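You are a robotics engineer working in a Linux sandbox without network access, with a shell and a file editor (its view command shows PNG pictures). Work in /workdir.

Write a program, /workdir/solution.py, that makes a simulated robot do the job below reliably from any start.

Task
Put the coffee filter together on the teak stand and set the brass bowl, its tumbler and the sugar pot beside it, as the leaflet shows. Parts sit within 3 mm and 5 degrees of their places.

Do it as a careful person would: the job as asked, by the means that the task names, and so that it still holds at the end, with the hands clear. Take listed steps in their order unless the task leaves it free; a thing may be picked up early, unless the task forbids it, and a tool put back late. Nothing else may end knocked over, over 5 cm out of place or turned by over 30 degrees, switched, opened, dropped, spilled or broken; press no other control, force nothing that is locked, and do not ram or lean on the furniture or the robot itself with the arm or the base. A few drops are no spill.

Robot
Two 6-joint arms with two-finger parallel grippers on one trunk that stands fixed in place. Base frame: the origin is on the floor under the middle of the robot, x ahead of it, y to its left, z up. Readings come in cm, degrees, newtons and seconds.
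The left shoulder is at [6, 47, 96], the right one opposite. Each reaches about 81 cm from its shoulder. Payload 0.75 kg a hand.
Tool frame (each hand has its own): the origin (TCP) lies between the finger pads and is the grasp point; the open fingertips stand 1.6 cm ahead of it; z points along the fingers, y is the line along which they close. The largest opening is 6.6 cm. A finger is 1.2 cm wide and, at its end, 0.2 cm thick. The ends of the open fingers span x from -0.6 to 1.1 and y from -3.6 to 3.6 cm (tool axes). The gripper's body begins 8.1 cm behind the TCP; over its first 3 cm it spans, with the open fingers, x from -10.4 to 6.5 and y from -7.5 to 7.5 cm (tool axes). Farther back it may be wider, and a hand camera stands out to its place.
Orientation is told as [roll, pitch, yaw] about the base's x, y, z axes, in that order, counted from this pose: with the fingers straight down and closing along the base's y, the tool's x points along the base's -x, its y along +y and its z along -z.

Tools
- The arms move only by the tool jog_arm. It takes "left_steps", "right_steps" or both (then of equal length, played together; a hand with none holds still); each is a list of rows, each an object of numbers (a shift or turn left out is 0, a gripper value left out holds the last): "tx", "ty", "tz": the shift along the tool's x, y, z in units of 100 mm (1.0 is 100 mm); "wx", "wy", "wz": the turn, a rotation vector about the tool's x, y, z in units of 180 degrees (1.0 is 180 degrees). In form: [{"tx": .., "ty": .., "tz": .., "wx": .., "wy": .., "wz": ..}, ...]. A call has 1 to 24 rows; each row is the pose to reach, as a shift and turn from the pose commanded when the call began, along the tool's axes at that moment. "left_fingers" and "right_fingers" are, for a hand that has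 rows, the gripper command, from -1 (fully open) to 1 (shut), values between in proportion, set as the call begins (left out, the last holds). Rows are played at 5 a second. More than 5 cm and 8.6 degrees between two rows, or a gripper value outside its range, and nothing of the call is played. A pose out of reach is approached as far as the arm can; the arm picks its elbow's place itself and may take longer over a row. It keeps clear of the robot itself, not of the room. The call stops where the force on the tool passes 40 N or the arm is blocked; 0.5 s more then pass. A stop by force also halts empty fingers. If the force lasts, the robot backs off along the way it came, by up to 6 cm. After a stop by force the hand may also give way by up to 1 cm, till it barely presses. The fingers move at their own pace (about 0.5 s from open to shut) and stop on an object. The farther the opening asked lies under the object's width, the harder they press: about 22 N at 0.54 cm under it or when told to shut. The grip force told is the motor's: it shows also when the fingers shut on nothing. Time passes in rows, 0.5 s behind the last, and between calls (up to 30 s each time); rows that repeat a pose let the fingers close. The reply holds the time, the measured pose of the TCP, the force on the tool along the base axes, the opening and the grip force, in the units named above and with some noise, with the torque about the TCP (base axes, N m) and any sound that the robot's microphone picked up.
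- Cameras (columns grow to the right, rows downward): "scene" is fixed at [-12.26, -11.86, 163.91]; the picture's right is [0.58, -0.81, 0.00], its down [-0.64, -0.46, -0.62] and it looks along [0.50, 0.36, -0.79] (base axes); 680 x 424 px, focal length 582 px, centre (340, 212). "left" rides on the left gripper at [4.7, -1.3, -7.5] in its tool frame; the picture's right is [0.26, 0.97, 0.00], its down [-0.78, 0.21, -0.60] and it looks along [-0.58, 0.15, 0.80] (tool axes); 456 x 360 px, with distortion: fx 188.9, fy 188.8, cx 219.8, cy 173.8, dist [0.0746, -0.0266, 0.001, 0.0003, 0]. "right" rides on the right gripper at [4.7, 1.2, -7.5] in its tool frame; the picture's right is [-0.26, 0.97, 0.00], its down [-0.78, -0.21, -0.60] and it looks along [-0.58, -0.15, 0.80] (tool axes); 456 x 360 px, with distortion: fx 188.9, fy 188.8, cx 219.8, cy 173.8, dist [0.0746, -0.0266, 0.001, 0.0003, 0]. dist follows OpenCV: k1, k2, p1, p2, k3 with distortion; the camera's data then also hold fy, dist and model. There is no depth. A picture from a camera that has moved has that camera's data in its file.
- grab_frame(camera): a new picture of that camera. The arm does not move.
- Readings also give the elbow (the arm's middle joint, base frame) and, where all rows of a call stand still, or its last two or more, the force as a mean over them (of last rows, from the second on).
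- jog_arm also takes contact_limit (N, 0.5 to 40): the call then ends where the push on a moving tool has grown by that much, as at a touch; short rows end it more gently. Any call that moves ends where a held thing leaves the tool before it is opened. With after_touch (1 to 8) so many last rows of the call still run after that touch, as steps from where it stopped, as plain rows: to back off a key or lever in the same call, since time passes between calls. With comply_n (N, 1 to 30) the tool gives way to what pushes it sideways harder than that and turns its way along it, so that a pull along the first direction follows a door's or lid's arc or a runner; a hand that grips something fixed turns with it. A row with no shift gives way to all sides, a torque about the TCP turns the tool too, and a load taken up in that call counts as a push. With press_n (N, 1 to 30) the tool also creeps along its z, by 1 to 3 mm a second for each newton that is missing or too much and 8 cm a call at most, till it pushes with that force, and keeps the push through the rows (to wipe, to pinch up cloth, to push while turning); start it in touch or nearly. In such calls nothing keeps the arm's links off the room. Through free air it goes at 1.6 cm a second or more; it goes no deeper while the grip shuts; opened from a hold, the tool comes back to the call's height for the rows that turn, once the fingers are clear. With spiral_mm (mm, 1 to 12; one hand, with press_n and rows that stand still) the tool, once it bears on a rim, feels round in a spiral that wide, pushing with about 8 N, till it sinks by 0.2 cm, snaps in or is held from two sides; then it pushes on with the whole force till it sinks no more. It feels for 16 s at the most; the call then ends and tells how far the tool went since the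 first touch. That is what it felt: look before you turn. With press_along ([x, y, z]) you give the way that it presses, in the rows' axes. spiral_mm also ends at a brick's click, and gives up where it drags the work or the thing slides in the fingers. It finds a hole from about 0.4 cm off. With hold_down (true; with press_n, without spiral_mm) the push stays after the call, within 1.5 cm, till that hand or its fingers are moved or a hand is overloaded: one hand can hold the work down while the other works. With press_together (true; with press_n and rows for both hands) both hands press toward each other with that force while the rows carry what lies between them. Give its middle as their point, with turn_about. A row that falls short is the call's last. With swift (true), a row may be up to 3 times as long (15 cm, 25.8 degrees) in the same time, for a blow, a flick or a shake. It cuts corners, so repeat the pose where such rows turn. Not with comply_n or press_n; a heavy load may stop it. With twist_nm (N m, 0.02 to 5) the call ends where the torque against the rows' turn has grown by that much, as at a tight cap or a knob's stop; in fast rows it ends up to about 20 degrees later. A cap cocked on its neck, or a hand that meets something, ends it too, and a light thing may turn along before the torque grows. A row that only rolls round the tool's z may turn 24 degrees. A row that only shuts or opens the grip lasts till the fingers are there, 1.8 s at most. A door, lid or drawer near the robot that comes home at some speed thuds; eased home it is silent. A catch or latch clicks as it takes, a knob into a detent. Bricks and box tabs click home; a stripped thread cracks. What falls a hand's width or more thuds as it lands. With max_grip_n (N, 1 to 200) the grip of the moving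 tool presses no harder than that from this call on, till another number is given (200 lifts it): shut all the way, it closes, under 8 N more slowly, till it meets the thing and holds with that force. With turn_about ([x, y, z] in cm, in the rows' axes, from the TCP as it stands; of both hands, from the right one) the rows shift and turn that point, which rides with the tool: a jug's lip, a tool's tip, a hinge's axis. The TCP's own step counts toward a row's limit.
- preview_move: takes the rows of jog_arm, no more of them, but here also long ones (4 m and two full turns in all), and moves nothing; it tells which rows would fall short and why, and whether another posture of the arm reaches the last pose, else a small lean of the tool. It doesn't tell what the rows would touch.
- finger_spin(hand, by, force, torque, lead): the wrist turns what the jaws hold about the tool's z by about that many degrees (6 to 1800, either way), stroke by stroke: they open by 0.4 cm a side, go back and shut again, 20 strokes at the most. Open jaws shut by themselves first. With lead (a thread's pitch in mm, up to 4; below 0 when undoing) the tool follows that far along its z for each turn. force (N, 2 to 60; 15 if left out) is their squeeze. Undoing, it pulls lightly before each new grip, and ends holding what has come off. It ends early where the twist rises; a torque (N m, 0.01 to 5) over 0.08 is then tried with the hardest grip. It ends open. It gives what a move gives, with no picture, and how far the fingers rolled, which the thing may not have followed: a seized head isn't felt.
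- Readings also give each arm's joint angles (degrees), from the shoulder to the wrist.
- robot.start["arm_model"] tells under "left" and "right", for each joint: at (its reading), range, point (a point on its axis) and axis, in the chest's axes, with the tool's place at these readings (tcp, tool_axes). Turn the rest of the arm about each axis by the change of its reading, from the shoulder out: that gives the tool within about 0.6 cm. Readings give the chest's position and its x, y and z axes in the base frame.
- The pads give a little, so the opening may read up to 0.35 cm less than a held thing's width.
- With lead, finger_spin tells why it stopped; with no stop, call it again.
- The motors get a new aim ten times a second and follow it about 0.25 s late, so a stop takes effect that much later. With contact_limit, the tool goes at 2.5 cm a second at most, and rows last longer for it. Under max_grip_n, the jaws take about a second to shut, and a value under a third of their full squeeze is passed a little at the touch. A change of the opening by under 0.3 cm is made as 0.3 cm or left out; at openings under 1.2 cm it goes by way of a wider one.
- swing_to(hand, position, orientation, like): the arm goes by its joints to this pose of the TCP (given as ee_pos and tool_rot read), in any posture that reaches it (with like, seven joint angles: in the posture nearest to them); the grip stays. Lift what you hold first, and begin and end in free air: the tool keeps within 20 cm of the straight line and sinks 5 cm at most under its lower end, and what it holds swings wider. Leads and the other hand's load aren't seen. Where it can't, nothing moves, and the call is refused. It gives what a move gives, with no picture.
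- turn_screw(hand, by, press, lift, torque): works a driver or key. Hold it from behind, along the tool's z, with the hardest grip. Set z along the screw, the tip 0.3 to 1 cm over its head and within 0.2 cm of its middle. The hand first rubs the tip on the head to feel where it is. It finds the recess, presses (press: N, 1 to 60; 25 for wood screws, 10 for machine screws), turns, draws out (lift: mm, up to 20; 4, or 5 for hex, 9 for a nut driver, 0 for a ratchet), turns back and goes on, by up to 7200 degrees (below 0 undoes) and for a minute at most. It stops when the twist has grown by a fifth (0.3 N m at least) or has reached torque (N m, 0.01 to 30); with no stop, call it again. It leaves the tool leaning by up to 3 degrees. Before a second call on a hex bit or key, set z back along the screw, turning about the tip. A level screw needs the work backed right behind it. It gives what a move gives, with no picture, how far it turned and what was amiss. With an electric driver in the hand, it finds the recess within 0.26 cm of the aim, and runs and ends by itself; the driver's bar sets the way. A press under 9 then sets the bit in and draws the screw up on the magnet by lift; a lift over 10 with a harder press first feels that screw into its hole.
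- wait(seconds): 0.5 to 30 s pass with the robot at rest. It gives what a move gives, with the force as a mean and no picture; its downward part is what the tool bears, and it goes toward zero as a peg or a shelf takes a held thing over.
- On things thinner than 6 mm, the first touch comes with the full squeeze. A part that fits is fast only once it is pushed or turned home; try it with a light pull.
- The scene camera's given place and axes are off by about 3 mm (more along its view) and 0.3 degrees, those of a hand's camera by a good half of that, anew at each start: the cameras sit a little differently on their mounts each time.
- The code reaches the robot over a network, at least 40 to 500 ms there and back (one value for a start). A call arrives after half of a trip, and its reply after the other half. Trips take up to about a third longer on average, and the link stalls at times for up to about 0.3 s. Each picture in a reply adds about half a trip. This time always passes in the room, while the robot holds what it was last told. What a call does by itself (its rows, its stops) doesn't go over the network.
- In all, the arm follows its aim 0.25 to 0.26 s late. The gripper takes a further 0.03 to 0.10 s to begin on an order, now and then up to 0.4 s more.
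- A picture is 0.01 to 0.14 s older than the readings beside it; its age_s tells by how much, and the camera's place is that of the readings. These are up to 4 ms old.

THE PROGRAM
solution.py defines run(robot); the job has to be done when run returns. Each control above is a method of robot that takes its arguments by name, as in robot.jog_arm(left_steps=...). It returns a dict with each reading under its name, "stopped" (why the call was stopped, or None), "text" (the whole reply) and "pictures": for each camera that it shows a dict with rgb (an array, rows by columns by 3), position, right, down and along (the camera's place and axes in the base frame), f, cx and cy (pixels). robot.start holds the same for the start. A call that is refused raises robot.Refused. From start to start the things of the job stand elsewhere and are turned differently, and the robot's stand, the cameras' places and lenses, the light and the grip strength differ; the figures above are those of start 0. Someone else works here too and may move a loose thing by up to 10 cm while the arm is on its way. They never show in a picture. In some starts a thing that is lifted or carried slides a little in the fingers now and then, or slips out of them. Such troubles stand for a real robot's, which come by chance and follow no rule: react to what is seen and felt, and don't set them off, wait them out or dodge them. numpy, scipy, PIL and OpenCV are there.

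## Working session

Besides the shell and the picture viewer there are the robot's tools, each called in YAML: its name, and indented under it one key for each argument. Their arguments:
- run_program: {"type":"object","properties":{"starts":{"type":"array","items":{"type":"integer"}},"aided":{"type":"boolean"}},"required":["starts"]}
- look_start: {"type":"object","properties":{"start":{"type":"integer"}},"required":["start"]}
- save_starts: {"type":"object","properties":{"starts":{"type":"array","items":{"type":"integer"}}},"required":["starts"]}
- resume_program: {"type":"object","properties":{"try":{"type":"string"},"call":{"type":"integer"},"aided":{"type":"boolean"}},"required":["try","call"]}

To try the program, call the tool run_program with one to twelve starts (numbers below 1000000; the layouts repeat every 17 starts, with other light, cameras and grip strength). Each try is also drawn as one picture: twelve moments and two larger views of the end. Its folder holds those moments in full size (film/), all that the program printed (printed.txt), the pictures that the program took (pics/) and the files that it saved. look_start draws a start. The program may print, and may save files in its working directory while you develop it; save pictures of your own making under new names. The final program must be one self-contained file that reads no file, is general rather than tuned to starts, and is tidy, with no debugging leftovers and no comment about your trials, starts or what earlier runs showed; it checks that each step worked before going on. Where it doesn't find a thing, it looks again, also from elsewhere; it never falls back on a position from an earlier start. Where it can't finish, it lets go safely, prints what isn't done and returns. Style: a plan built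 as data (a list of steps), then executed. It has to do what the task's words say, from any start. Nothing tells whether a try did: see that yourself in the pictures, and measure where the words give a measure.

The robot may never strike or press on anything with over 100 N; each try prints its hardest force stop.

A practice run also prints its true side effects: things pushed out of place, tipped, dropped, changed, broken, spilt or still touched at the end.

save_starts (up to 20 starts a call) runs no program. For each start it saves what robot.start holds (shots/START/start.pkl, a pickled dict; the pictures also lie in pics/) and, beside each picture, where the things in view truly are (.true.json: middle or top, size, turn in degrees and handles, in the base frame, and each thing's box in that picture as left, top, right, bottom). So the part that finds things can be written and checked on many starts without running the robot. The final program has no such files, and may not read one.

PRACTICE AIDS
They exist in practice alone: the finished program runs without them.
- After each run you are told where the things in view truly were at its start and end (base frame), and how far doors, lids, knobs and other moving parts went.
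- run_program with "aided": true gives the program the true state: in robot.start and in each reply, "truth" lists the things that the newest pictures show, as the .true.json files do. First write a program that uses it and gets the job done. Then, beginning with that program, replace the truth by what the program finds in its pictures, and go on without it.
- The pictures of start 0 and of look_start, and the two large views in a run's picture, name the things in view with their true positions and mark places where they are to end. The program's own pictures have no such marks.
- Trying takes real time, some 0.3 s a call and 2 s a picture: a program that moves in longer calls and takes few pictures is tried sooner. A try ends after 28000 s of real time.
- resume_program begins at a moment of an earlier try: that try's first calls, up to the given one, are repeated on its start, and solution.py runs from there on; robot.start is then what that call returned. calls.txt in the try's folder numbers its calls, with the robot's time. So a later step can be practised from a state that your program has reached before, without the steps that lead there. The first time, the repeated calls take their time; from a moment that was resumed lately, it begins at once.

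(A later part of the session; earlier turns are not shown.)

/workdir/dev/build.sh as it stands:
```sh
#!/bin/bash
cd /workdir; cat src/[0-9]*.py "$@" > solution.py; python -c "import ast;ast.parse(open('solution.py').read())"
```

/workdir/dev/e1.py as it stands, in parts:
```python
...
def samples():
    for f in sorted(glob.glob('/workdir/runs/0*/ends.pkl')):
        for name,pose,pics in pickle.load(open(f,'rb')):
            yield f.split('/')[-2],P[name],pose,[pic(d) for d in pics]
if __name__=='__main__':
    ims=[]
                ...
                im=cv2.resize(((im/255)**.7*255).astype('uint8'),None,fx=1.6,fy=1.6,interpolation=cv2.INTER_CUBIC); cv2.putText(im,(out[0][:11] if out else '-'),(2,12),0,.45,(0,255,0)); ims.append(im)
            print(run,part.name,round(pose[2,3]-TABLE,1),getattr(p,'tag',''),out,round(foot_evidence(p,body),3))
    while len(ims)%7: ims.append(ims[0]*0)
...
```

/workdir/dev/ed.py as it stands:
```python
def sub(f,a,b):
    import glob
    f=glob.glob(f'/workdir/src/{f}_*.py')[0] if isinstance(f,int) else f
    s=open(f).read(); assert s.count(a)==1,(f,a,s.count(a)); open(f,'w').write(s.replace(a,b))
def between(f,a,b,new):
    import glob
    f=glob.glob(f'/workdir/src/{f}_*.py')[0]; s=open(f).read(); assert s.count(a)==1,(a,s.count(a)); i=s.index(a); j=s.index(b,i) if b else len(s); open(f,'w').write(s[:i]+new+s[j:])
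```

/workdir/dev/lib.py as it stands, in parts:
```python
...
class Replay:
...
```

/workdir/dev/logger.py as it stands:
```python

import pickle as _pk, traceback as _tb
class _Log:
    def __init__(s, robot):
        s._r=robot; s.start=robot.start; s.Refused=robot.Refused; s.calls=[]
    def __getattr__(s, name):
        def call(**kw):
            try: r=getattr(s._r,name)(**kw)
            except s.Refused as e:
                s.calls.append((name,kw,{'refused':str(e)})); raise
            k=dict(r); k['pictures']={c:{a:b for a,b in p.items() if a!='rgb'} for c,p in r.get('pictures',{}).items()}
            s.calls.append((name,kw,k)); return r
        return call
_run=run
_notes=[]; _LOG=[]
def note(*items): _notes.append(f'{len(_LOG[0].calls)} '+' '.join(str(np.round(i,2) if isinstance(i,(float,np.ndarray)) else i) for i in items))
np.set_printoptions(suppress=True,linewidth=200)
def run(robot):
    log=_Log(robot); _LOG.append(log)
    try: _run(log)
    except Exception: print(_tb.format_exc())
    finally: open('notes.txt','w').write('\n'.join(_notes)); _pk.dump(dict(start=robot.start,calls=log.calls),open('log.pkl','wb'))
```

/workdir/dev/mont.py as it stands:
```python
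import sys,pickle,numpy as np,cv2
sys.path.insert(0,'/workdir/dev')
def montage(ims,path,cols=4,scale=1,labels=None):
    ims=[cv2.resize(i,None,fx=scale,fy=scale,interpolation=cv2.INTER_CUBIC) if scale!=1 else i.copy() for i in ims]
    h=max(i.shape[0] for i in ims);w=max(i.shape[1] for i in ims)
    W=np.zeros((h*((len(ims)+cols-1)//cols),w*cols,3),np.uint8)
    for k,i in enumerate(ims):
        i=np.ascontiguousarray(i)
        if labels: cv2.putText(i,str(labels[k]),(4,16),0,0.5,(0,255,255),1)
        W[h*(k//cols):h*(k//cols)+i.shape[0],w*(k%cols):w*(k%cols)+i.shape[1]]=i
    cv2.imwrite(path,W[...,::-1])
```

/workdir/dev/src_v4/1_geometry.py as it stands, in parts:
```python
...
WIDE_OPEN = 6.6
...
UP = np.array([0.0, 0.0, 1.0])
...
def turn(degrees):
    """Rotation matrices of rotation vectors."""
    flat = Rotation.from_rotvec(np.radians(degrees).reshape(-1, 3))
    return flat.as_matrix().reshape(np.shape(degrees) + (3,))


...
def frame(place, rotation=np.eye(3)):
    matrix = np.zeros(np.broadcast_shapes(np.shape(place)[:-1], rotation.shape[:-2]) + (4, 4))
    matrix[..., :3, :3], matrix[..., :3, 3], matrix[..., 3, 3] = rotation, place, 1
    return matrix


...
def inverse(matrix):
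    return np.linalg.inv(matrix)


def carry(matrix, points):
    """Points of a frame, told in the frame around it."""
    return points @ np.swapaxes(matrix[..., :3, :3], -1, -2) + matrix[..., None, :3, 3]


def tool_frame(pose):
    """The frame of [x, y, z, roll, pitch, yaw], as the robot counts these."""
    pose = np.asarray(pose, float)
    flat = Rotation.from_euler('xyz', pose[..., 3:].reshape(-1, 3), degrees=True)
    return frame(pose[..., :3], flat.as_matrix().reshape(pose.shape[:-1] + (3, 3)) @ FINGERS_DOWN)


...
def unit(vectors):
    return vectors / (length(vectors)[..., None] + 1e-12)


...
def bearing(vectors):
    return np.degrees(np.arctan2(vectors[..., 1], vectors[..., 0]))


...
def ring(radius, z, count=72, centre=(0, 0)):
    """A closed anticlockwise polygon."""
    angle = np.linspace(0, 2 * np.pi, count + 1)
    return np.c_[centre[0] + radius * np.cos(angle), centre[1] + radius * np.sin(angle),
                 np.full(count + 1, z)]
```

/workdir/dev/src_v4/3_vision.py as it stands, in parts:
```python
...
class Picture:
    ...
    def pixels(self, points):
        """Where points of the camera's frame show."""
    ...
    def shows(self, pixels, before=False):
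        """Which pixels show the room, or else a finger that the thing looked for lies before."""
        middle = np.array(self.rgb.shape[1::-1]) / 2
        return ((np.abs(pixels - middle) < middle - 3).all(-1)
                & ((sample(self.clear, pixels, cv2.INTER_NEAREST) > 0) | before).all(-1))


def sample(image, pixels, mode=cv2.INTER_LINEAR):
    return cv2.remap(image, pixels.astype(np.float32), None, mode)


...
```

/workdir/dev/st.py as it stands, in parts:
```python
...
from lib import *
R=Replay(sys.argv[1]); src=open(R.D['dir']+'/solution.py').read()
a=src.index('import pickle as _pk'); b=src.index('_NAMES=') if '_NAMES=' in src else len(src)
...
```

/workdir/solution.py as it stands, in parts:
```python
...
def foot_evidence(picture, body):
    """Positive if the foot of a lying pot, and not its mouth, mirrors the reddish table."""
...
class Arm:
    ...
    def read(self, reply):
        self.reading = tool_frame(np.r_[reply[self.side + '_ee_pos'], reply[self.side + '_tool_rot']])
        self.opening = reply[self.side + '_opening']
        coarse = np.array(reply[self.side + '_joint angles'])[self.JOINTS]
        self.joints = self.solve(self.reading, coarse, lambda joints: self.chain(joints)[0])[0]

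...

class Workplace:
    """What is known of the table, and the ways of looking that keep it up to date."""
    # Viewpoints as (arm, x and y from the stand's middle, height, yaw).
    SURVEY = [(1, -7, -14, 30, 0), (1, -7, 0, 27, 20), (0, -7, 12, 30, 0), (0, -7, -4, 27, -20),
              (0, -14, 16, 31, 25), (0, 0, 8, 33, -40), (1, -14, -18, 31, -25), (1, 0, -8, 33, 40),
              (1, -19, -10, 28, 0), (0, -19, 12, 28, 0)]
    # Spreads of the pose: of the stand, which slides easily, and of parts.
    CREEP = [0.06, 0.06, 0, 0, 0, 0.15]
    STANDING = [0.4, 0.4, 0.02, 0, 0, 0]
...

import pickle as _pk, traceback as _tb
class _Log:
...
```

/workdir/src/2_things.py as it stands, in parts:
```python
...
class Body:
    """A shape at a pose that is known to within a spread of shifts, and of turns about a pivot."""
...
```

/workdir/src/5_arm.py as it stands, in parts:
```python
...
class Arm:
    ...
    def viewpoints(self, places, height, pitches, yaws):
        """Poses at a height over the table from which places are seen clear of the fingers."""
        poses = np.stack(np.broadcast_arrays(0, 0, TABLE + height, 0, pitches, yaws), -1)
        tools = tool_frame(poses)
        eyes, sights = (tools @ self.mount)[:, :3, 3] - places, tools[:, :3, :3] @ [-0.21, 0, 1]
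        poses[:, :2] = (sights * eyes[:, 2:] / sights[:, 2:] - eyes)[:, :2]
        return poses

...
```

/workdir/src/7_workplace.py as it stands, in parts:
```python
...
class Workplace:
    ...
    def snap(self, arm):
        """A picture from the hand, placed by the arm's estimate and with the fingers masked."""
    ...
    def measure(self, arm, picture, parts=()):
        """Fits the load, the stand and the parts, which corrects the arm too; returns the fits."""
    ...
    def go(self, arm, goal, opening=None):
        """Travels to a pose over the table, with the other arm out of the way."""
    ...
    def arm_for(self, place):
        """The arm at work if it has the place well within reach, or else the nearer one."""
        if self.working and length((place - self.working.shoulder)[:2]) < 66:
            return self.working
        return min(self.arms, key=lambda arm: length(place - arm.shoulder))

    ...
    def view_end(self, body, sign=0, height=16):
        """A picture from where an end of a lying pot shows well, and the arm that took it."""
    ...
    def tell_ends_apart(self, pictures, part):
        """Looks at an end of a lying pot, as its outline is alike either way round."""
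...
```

View /workdir/pics/ends.png

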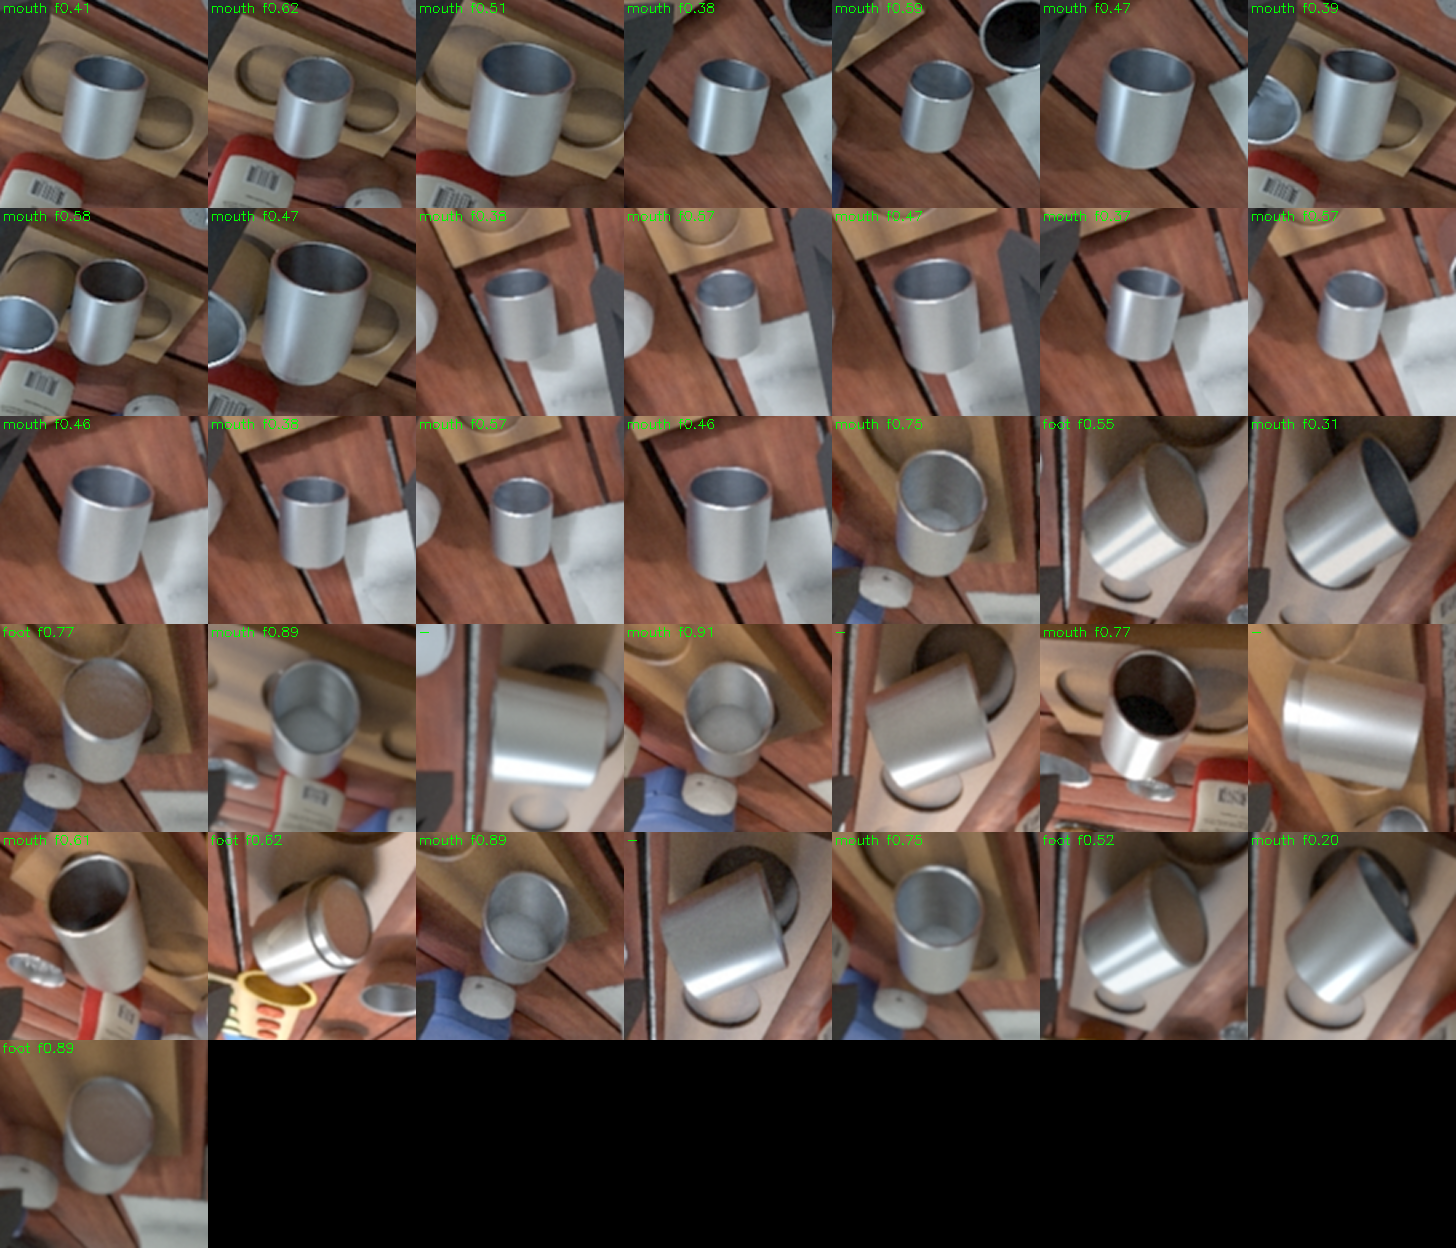

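```bash
cd /workdir/dev; export OMP_NUM_THREADS=1 OPENBLAS_NUM_THREADS=1; cat > e2.py <<'EOF'
from e1 import *
for run,part,pose,pics in samples():
    for p in pics:
        body=Body(part.toppled,getattr(p,'body',pose),0); view=inverse(p.pose)@body.pose; eye=inverse(view)[:3,3]
        up=unit(unit(eye*[1,1,0])+body.pose[2,:3]*[1,1,0]); wall=np.array([part.radius*turn(UP*a)@up+UP*part.height*h for a in (-25,0,25) for h in (.3,.5,.7)])
        w=np.median(sample(p.rgb,p.pixels(carry(view,wall))[None])[0],0)
        for z,o in ((0,-1),(part.height,1)):
            facing=o*unit(eye-z*UP)[2]
            px=p.pixels(carry(view,ring(part.radius/2,z,8)))[None]
            if facing>.3 and p.shows(px).all():
                c=np.median(sample(p.rgb,px)[0],0); l=np.log((c+8)/(w+8))
                print(run,part.name[:5],"FOOT " if o<0 else "mouth",f'f{facing:.2f} rb {l[0]-l[2]:.2f} rg {l[0]-l[1]:.2f} r/wall {c[0]/w[0]:.2f} r/pic {c[0]/np.median(p.rgb[...,0]):.2f}',c.round(),w.round())
EOF
python e2.py | sort -k2,3; grep -l "^[0-9]* ends" ../runs/*/notes.txt | head -30; grep -h -B3 "^[0-9]* ends" ../runs/*/notes.txt | grep ends
```

```text
026_start0 lower FOOT  f0.55 rb 0.63 rg 0.32 r/wall 0.41 r/pic 0.80 [68. 50. 35.] [167. 175. 180.]
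026_start0 lower FOOT  f0.77 rb 0.36 rg 0.23 r/wall 0.63 r/pic 0.87 [75. 58. 47.] [118. 118. 112.]
026_start9 lower FOOT  f0.52 rb 0.63 rg 0.33 r/wall 0.42 r/pic 0.75 [61. 46. 34.] [146. 161. 169.]
026_start9 lower FOOT  f0.89 rb 0.31 rg 0.22 r/wall 0.70 r/pic 0.94 [73. 58. 50.] [104. 106. 101.]
025_start6 lower mouth f0.38 rb -0.26 rg -0.11 r/wall 0.37 r/pic 0.70 [39. 51. 63.] [105. 119. 123.]
025_start6 lower mouth f0.38 rb -0.28 rg -0.10 r/wall 0.36 r/pic 0.57 [40. 51. 65.] [113. 127. 129.]
025_start6 lower mouth f0.41 rb -0.24 rg -0.10 r/wall 0.35 r/pic 0.65 [39. 51. 60.] [111. 126. 128.]
025_start6 lower mouth f0.47 rb -0.26 rg -0.10 r/wall 0.37 r/pic 0.66 [42. 53. 65.] [112. 126. 129.]
025_start6 lower mouth f0.51 rb -0.18 rg -0.06 r/wall 0.36 r/pic 0.62 [38. 46. 54.] [104. 118. 119.]
025_start6 lower mouth f0.59 rb -0.19 rg -0.05 r/wall 0.37 r/pic 0.97 [39. 47. 57.] [106. 120. 122.]
025_start6 lower mouth f0.62 rb -0.13 rg -0.04 r/wall 0.37 r/pic 0.81 [38. 46. 52.] [104. 117. 120.]
025_start8 lower mouth f0.37 rb -0.26 rg -0.09 r/wall 0.50 r/pic 0.83 [66. 75. 91.] [132. 136. 137.]
025_start8 lower mouth f0.38 rb -0.23 rg -0.07 r/wall 0.43 r/pic 0.71 [59. 66. 80.] [139. 142. 143.]
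025_start8 lower mouth f0.38 rb -0.29 rg -0.11 r/wall 0.41 r/pic 0.64 [54. 64. 78.] [134. 139. 139.]
025_start8 lower mouth f0.46 rb -0.21 rg -0.08 r/wall 0.46 r/pic 0.71 [67. 76. 90.] [145. 151. 154.]
025_start8 lower mouth f0.46 rb -0.26 rg -0.10 r/wall 0.38 r/pic 0.62 [56. 64. 78.] [146. 150. 152.]
025_start8 lower mouth f0.47 rb -0.25 rg -0.11 r/wall 0.38 r/pic 0.61 [55. 65. 77.] [143. 149. 151.]
025_start8 lower mouth f0.57 rb -0.16 rg -0.06 r/wall 0.40 r/pic 0.73 [58. 65. 76.] [147. 153. 159.]
025_start8 lower mouth f0.57 rb -0.18 rg -0.08 r/wall 0.44 r/pic 0.73 [60. 69. 80.] [137. 142. 146.]
025_start8 lower mouth f0.57 rb -0.22 rg -0.09 r/wall 0.48 r/pic 0.79 [69. 79. 94.] [145. 150. 154.]
026_start0 lower mouth f0.31 rb -0.10 rg -0.07 r/wall 0.17 r/pic 0.31 [23. 27. 29.] [135. 140. 148.]
026_start0 lower mouth f0.75 rb -0.08 rg -0.04 r/wall 0.48 r/pic 0.63 [61. 65. 65.] [127. 129. 123.]
026_start14 lower mouth f0.36 rb 0.91 rg 0.62 r/wall 0.53 r/pic 0.92 [74. 40. 29.] [140. 151. 157.]
026_start14 lower mouth f0.67 rb -0.14 rg -0.07 r/wall 0.40 r/pic 0.62 [52. 59. 65.] [129. 135. 136.]
026_start14 lower mouth f0.89 rb -0.08 rg -0.07 r/wall 0.53 r/pic 0.78 [67. 73. 73.] [127. 128. 128.]
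026_start2 lower mouth f0.44 rb -0.21 rg -0.08 r/wall 0.41 r/pic 0.64 [57. 60. 64.] [138. 134. 124.]
026_start2 lower mouth f0.91 rb 0.09 rg 0.01 r/wall 1.08 r/pic 1.03 [104. 103.  98.] [ 96.  96. 101.]
026_start7 lower mouth f0.50 rb -0.25 rg -0.09 r/wall 0.38 r/pic 0.57 [41. 47. 56.] [109. 111. 111.]
026_start7 lower mouth f0.89 rb 0.06 rg -0.05 r/wall 0.93 r/pic 0.92 [75. 80. 84.] [80. 81. 96.]
026_start9 lower mouth f0.75 rb -0.05 rg -0.02 r/wall 0.50 r/pic 0.67 [59. 62. 62.] [118. 122. 117.]
026_start2 upper FOOT  f0.62 rb 0.69 rg 0.43 r/wall 0.58 r/pic 0.95 [106.  66.  49.] [182. 181. 180.]
025_start6 upper mouth f0.35 rb -0.13 rg -0.06 r/wall 0.18 r/pic 0.26 [17. 22. 26.] [ 94. 106. 113.]
025_start6 upper mouth f0.39 rb -0.13 rg -0.03 r/wall 0.24 r/pic 0.43 [27. 32. 37.] [115. 129. 131.]
025_start6 upper mouth f0.47 rb -0.05 rg 0.04 r/wall 0.21 r/pic 0.35 [22. 24. 28.] [104. 118. 120.]
025_start6 upper mouth f0.58 rb 0.22 rg 0.16 r/wall 0.17 r/pic 0.38 [18. 17. 16.] [108. 123. 124.]
026_start2 upper mouth f0.61 rb 0.24 rg 0.26 r/wall 0.17 r/pic 0.22 [23. 14. 13.] [137. 125. 117.]
026_start2 upper mouth f0.77 rb 0.73 rg 0.42 r/wall 0.09 r/pic 0.20 [18.  9.  5.] [202. 204. 208.]
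../runs/022_start0/notes.txt
../runs/022_start14/notes.txt
../runs/022_start4/notes.txt
../runs/022_start8/notes.txt
77 ends teak  0.68/139 lower 0.67/112 [ 0.06  0.09  0.   -0.    0.03  0.01  0.01  0.    0.    0.   -0.02]
127 ends teak  0.65/148 lower 0.71/112 [ 0.04  0.06  0.   -0.    0.02  0.01  0.    0.    0.    0.    0.  ]
254 ends teak  0.72/56 upper 0.68/167 [ 0.03  0.05  0.05  0.    0.03 -0.    0.    0.    0.01  0.08  0.03]
74 ends teak  0.71/101 lower 0.53/112 [-0.03  0.    0.    0.   -0.04  0.    0.    0.    0.    0.   -0.04]
125 ends teak  0.00/0 lower 0.41/112 [0.1  0.   0.   0.   0.01]
205 ends teak  0.60/285 lower 0.23/111 [-0.07  0.    0.    0.    0.    0.    0.    0.    0.    0.    0.  ]
241 ends teak  0.61/328 lower 0.22/111 [0.05 0.   0.   0.   0.   0.   0.   0.   0.   0.   0.  ]
102 ends teak  0.76/62 upper 0.66/167 [-0.    0.    0.05  0.   -0.   -0.01  0.    0.    0.03  0.04  0.01]
80 ends teak  0.81/108 lower 0.61/112 [ 0.02  0.01 -0.04  0.    0.02  0.    0.    0.    0.    0.    0.02]
```

```bash
cd /workdir/dev; export OMP_NUM_THREADS=1 OPENBLAS_NUM_THREADS=1; python - <<'EOF'
from ed import *
between(3,"def foot_evidence(picture, body):",None,'''def foot_evidence(picture, body):
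    """Positive if the foot of a lying pot, and not its grey or dark mouth, mirrors the wood."""
    def colour(points):
        return np.median(sample(picture.rgb, picture.pixels(carry(view, points))[None])[0], 0) + 8

    view, shape, evidence = inverse(picture.pose) @ body.pose, body.shape, 0
    wall = ring(shape.radius, shape.height / 2, 24)
    wall_red, _, wall_blue = colour(wall[np.argsort(wall @ body.pose[2, :3])[-5:]])
    for z, outward in ((0, -1), (shape.height, 1)):
        end = ring(shape.radius / 2, z, 8)
        facing = outward * unit(inverse(view)[:3, 3] - z * UP)[2]
        if facing > 0.2 and picture.shows(picture.pixels(carry(view, end))[None]).all():
            red, _, blue = colour(end)
            warm = np.log(red / blue * wall_blue / wall_red) - 0.2 * facing
            bright = red / (np.median(picture.rgb[..., 0]) + 8) - 0.6
            evidence -= outward * (facing - 0.2) * min(warm, bright)
    return evidence

''')
EOF
cat > e3.py <<'EOF'
from e1 import *
for run,part,pose,pics in samples():
    print(run,part.name,np.array([foot_evidence(p,Body(part.toppled,getattr(p,'body',pose),0)) for p in pics]))
EOF
python e3.py
cat > e4.py <<'EOF'
from lib import *
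R=Replay(sys.argv[1]); src=open(R.D['dir']+'/solution.py').read()
a=src.index('import pickle as _pk'); b=src.index('_NAMES=') if '_NAMES=' in src else len(src)
ns={'__name__':'x'}; exec(src[:a]+src[b:],ns); ns['note']=ns['print']=lambda *a:0
class L:
    def __init__(s): s.start=R.start; s.Refused=R.Refused
    calls=property(lambda s:R.D['calls'][:R.i])
    def __getattr__(s,n): return getattr(R,n)
W=ns['Workplace']; te=W.tell_ends_apart; old=ns['foot_evidence']; rec=[]; ims=[]
def fe(p,b):
    rec.append((old(p,b),foot_evidence(p,b)))
    if len(rec)==1:
        c=p.pixels(carry(inverse(p.pose)@b.pose,np.array([b.shape.middle,[0,0,0]]))); im=((p.rgb/255)**.7*255).astype('uint8'); cv2.circle(im,tuple(c[1].astype(int)),2,(0,255,0),-1); ims.append(cv2.resize(cv2.getRectSubPix(im,(130,130),tuple(map(float,c[0]))),None,fx=2,fy=2))
    return rec[-1][0]
ns['foot_evidence']=fe
def t(self,*a):
    rec.clear(); te(self,*a); r=np.array(rec); print(sys.argv[1],R.i,'old',r[:,0].sum().round(2),'new',r[:,1].sum().round(2),r[:,1]); cv2.imwrite(f'../pics/e4_{sys.argv[1]}.png',np.hstack(ims)[...,::-1])
W.tell_ends_apart=t
try: ns.get('_run',ns['run'])(L())
except BaseException as e: print(repr(e))
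EOF
(timeout 500 python e4.py 022_start4 > /tmp/a.txt; timeout 200 python e4.py 022_start8 >> /tmp/a.txt ) & (timeout 500 python e4.py 022_start0;  timeout 200 python e4.py 022_start14); wait; cat /tmp/a.txt
```

```text
025_start6 lower pot [0.14 0.   0.16 0.23 0.18]
025_start6 lower pot [0.   0.   0.15 0.22 0.19]
025_start6 upper pot [0.12 0.   0.11 0.06 0.1 ]
025_start8 lower pot [0.   0.   0.1  0.17 0.14]
025_start8 lower pot [0.   0.   0.09 0.15 0.12]
025_start8 lower pot [0.   0.   0.08 0.16 0.13]
026_start0 lower pot [0.   0.   0.21 0.06]
026_start0 lower pot [-0.01  0.    0.07  0.  ]
026_start14 lower pot [ 0.21 -0.13  0.3   0.  ]
026_start2 lower pot [0.08 0.   0.22 0.  ]
026_start2 upper pot [ 0.02  0.01 -0.15  0.  ]
026_start2 upper pot [-0.04  0.   -0.11  0.12]
026_start7 lower pot [0.13 0.   0.29 0.  ]
026_start9 lower pot [0.   0.   0.19 0.05]
026_start9 lower pot [-0.01  0.    0.03 -0.05]
022_start0 77 old 0.35 new 0.35 [ 0.06  0.09  0.   -0.    0.03  0.01  0.01  0.    0.    0.   -0.02  0.06  0.09  0.   -0.    0.03  0.01  0.01  0.    0.    0.   -0.02]
022_start0 127 old 0.27 new 0.27 [ 0.04  0.06  0.   -0.    0.02  0.01  0.    0.    0.    0.    0.    0.04  0.06  0.   -0.    0.02  0.01  0.    0.    0.    0.    0.  ]
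022_start0 254 old 0.56 new 0.56 [ 0.03  0.05  0.05  0.    0.03 -0.    0.    0.    0.01  0.08  0.03  0.03  0.05  0.05  0.    0.03 -0.    0.    0.    0.01  0.08  0.03]
Still running in the background as job /tmp/bash_jobs.1000/e9d884d11d2d (pid 9324).Traceback (most recent call last):
  File "<stdin>", line 2, in <module>
  File "/workdir/dev/ed.py", line 7, in between
    f=glob.glob(f'/workdir/src/{f}_*.py')[0]; s=open(f).read(); assert s.count(a)==1,(a,s.count(a)); i=s.index(a); j=s.index(b,i) if b else len(s); open(f,'w').write(s[:i]+new+s[j:])
                                                                       ^^^^^^^^^^^^^
AssertionError: ('def foot_evidence(picture, body):', 0)
```

```bash
kill -- -$(cat /tmp/bash_jobs.1000/e9d884d11d2d/pid); pkill -f e4.py; cd /workdir/dev; export OMP_NUM_THREADS=1 OPENBLAS_NUM_THREADS=1; python - <<'EOF'
from ed import *
between(4,"def foot_evidence(picture, body):",None,'''def foot_evidence(picture, body):
    """Positive if the foot of a lying pot, and not its grey or dark mouth, mirrors the wood."""
    def colour(points):
        return np.median(sample(picture.rgb, picture.pixels(carry(view, points))[None])[0], 0) + 8

    view, shape, evidence = inverse(picture.pose) @ body.pose, body.shape, 0
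    wall = ring(shape.radius, shape.height / 2, 24)
    wall_red, _, wall_blue = colour(wall[np.argsort(wall @ body.pose[2, :3])[-5:]])
    for z, outward in ((0, -1), (shape.height, 1)):
        end = ring(shape.radius / 2, z, 8)
        facing = outward * unit(inverse(view)[:3, 3] - z * UP)[2]
        if facing > 0.2 and picture.shows(picture.pixels(carry(view, end))[None]).all():
            red, _, blue = colour(end)
            warm = np.log(red / blue * wall_blue / wall_red) - 0.2 * facing
            bright = red / (np.median(picture.rgb[..., 0]) + 8) - 0.6
            evidence -= outward * (facing - 0.2) * min(warm, bright)
    return evidence

''')
EOF
python e3.py; sed -i 's/^try: ns.get/if len(sys.argv)>2: R.D["calls"]=R.D["calls"][:int(sys.argv[2])]\ntry: ns.get/' e4.py
(timeout 400 python e4.py 022_start4 130 > /tmp/a.txt ) & (timeout 200 python e4.py 022_start8 84;  timeout 200 python e4.py 022_start14 106); wait; cat /tmp/a.txt
```

```text
025_start6 lower pot [0.07 0.   0.07 0.11 0.09]
025_start6 lower pot [0.   0.   0.06 0.12 0.1 ]
025_start6 upper pot [0.04 0.   0.04 0.05 0.05]
025_start8 lower pot [0.   0.   0.06 0.12 0.09]
025_start8 lower pot [0.   0.   0.05 0.1  0.08]
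025_start8 lower pot [0.   0.   0.06 0.11 0.08]
026_start0 lower pot [0.   0.   0.13 0.08]
026_start0 lower pot [0.   0.   0.02 0.12]
026_start14 lower pot [ 0.12 -0.05  0.21  0.  ]
026_start2 lower pot [0.07 0.   0.09 0.  ]
026_start2 upper pot [0.01 0.   0.19 0.  ]
026_start2 upper pot [-0.    0.    0.14  0.15]
026_start7 lower pot [0.09 0.   0.17 0.  ]
026_start9 lower pot [0.   0.   0.11 0.06]
026_start9 lower pot [0.  0.  0.  0.1]
022_start8 80 old 0.05 new -0.09 [-0.01  0.01 -0.03  0.    0.    0.    0.    0.   -0.    0.   -0.01 -0.01  0.01 -0.03  0.    0.    0.    0.    0.   -0.    0.   -0.01]
End('log ends')
022_start14 74 old -0.22 new -0.04 [-0.01  0.    0.    0.   -0.01  0.    0.    0.    0.    0.   -0.   -0.01  0.    0.    0.   -0.01  0.    0.    0.    0.    0.   -0.  ]
End('log ends')
022_start4 102 old 0.23 new 0.33 [0.03 0.   0.06 0.   0.02 0.   0.   0.   0.03 0.02 0.02 0.03 0.   0.06 0.   0.02 0.   0.   0.   0.03 0.02 0.02]
End('log ends')bash: kill: (-9324) - No such process
```

```bash
cd /workdir; python -c "
import cv2,numpy as np
cv2.imwrite('pics/ends.png',np.hstack([cv2.imread(f'pics/e4_022_start{k}.png') for k in (8,14,4)]))"; grep -A12 "^80 ends" runs/022_start8/notes.txt | cut -c1-200;  grep -A6 "^74 ends" runs/022_start14/notes.txt | cut -c1-200; cat runs/022_start8/printed.txt | head -20
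```

```text
80 ends teak  0.81/108 lower 0.61/112 [ 0.02  0.01 -0.04  0.    0.02  0.    0.    0.    0.    0.    0.02]
80 grasp lower pot 4.14 left 3.0 [ 44.85  22.86  80.29   1.94 -48.89   5.03]
82 sight lower pot teak  0.00/0 lower 0.68/70 [47.39 23.17 80.54] 97.95 0.21
84 sight lower pot teak  0.60/20 lower 0.69/79 [47.62 23.24 80.63] 98.61 0.25
88 at grasp 0.11
91 load lower 0.61/98 teak  0.45/82 [47.62 23.1  82.64] 99.6 [-2.25  0.03  1.92] 5.6
102 SLID [-2.02  0.08  2.45] 5.6
106 aside [ 41.34  34.25  79.89   0.44  30.95 -90.49] 14.76
109 SETBACK the lower pot had to be stood up
112 inspect lower pot True -0.030609855
144 survey 10 ['lower pot']
144   fallen? [43.37 22.99 77.  ] 0.48 t89 h-86 | 0.46 t91 h94 | 0.45 t91 h94 | 0.44 t89 h-86
144   fallen? [43.67 32.67 76.  ] 0.50 t1 h154 | 0.50 t1 h151 | 0.50 t1 h148 | 0.50 t1 h150
74 ends teak  0.71/101 lower 0.53/112 [-0.03  0.    0.    0.   -0.04  0.    0.    0.    0.    0.   -0.04]
74 grasp lower pot 4.71 left 3.0 [ 46.91  10.62  80.44  -0.12 -48.97 -11.46]
76 sight lower pot teak  0.65/33 lower 0.57/60 [49.68 10.16 80.71] 98.2 0.1
78 sight lower pot teak  0.61/46 lower 0.54/68 [49.65 10.18 80.71] 98.06 0.04
82 at grasp 0.12
85 load lower 0.51/99 teak  0.45/86 [49.85 10.09 82.63] 100.49 [-2.38 -0.    1.93] 5.6
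98    slide? 0.43377528 99 [-2.29 -0.03  1.97] 21.49
DROP 41 lower pot [-0.3  9.2  7.5] -> [2.4 8.3 4.3] 80
Setback: the lower pot has slipped out
Setback: the lower pot had to be stood up
Setback: the lower pot is not seen in the hand
Setback: the lower pot is not seen in the hand
Setback: the lower pot is not seen in the hand
Setback: the lower pot is not seen in the hand
Not done: lower pot, upper pot, plunger, lid, brass bowl, brass tumbler, sugar pot
```

View /workdir/pics/ends.png

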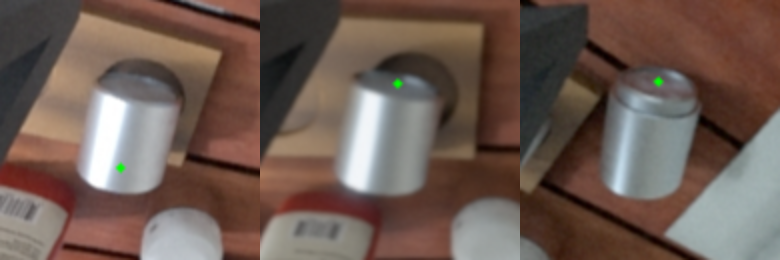

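```bash
cd /workdir/dev; export OMP_NUM_THREADS=1 OPENBLAS_NUM_THREADS=1; python - <<'EOF'
from ed import *
between(4,"def foot_evidence(picture, body):",None,'''def foot_evidence(picture, part, pose):
    """Positive if the foot of a lying pot, and not its grey or dark mouth, mirrors the wood."""
    def colour(points):
        return np.median(sample(picture.rgb, picture.pixels(carry(view, points))[None])[0], 0) + 8

    view, wall = inverse(picture.pose) @ pose, ring(part.radius, part.height / 2, 24)
    wall_red, _, wall_blue = colour(wall[np.argsort(wall @ pose[2, :3])[-5:]])
    dark = (part.colour == 'dark') * 0.6 * (np.median(picture.rgb[..., 0]) + 8)
    evidence = 0
    for z, outward in ((0, -1), (part.height, 1)):
        end = ring(part.radius / 2, z, 8)
        facing = outward * unit(inverse(view)[:3, 3] - z * UP)[2]
        if facing > 0.2 and picture.shows(picture.pixels(carry(view, end))[None]).all():
            red, _, blue = colour(end)
            warm = np.log(red / blue * wall_blue / wall_red) - 0.2 * facing
            evidence -= outward * (facing - 0.2) * min(warm, 1 - dark / red)
    return evidence

''')
between(7,"    def view_end(self, body, sign=0, height=16):",None,'''    def tell_ends_apart(self, pictures, part):
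        """Looks at an end of a lying pot, as its outline is alike either way round."""
        body = self.bodies[part]
        arm = self.arm_for(body.place)
        pitches, yaws = np.mgrid[-45:-15:10, -120:121:10].reshape(2, -1)
        poses = arm.viewpoints(body.pivot, 16, pitches, yaws + bearing(body.place - arm.shoulder))
        facing = unit((tool_frame(poses) @ arm.mount)[:, :3, 3] - body.pivot) @ body.pose[:3, 2]
        costs = self.space.costs(arm, poses, None, 0, WIDE_OPEN, 0) - 20 * np.abs(facing)
        self.go(arm, poses[costs.argmin()], WIDE_OPEN)
        pictures = [self.snap(arm), *pictures]
        self.measure(arm, pictures[0], [part])
        note('ends', np.array([foot_evidence(picture, part, body.pose) for picture in pictures]))
        if sum(foot_evidence(picture, part, body.pose) for picture in pictures) < 0:
            body.pose = body.pose @ frame(part.height * UP, turn(np.array([180, 0, 0])))

''')
EOF
sed -i "s/foot_evidence(p,Body(part.toppled,getattr(p,'body',pose),0))/foot_evidence(p,part,getattr(p,'body',pose))/" e3.py; python e3.py; tail -5 ../src/7*; head -3 ../src/8*; ./build.sh dev/logger.py dev/x3.py; cp -r ../src src_v5
```

```text
025_start6 lower pot [0.07 0.   0.07 0.11 0.09]
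025_start6 lower pot [0.   0.   0.06 0.12 0.1 ]
025_start6 upper pot [0.12 0.   0.04 0.11 0.11]
025_start8 lower pot [0.   0.   0.06 0.12 0.09]
025_start8 lower pot [0.   0.   0.05 0.1  0.08]
025_start8 lower pot [0.   0.   0.06 0.11 0.08]
026_start0 lower pot [0.   0.   0.13 0.16]
026_start0 lower pot [0.   0.   0.02 0.12]
026_start14 lower pot [ 0.12 -0.13  0.21  0.  ]
026_start2 lower pot [0.07 0.   0.09 0.  ]
026_start2 upper pot [0.01 0.   0.72 0.  ]
026_start2 upper pot [-0.    0.    0.5   0.15]
026_start7 lower pot [0.09 0.   0.17 0.  ]
026_start9 lower pot [0.   0.   0.11 0.17]
026_start9 lower pot [0.  0.  0.  0.1]
        self.measure(arm, pictures[0], [part])
        note('ends', np.array([foot_evidence(picture, part, body.pose) for picture in pictures]))
        if sum(foot_evidence(picture, part, body.pose) for picture in pictures) < 0:
            body.pose = body.pose @ frame(part.height * UP, turn(np.array([180, 0, 0])))

# ---------------------------------------------------------------------------------- handling

class Handling(Workplace):
```

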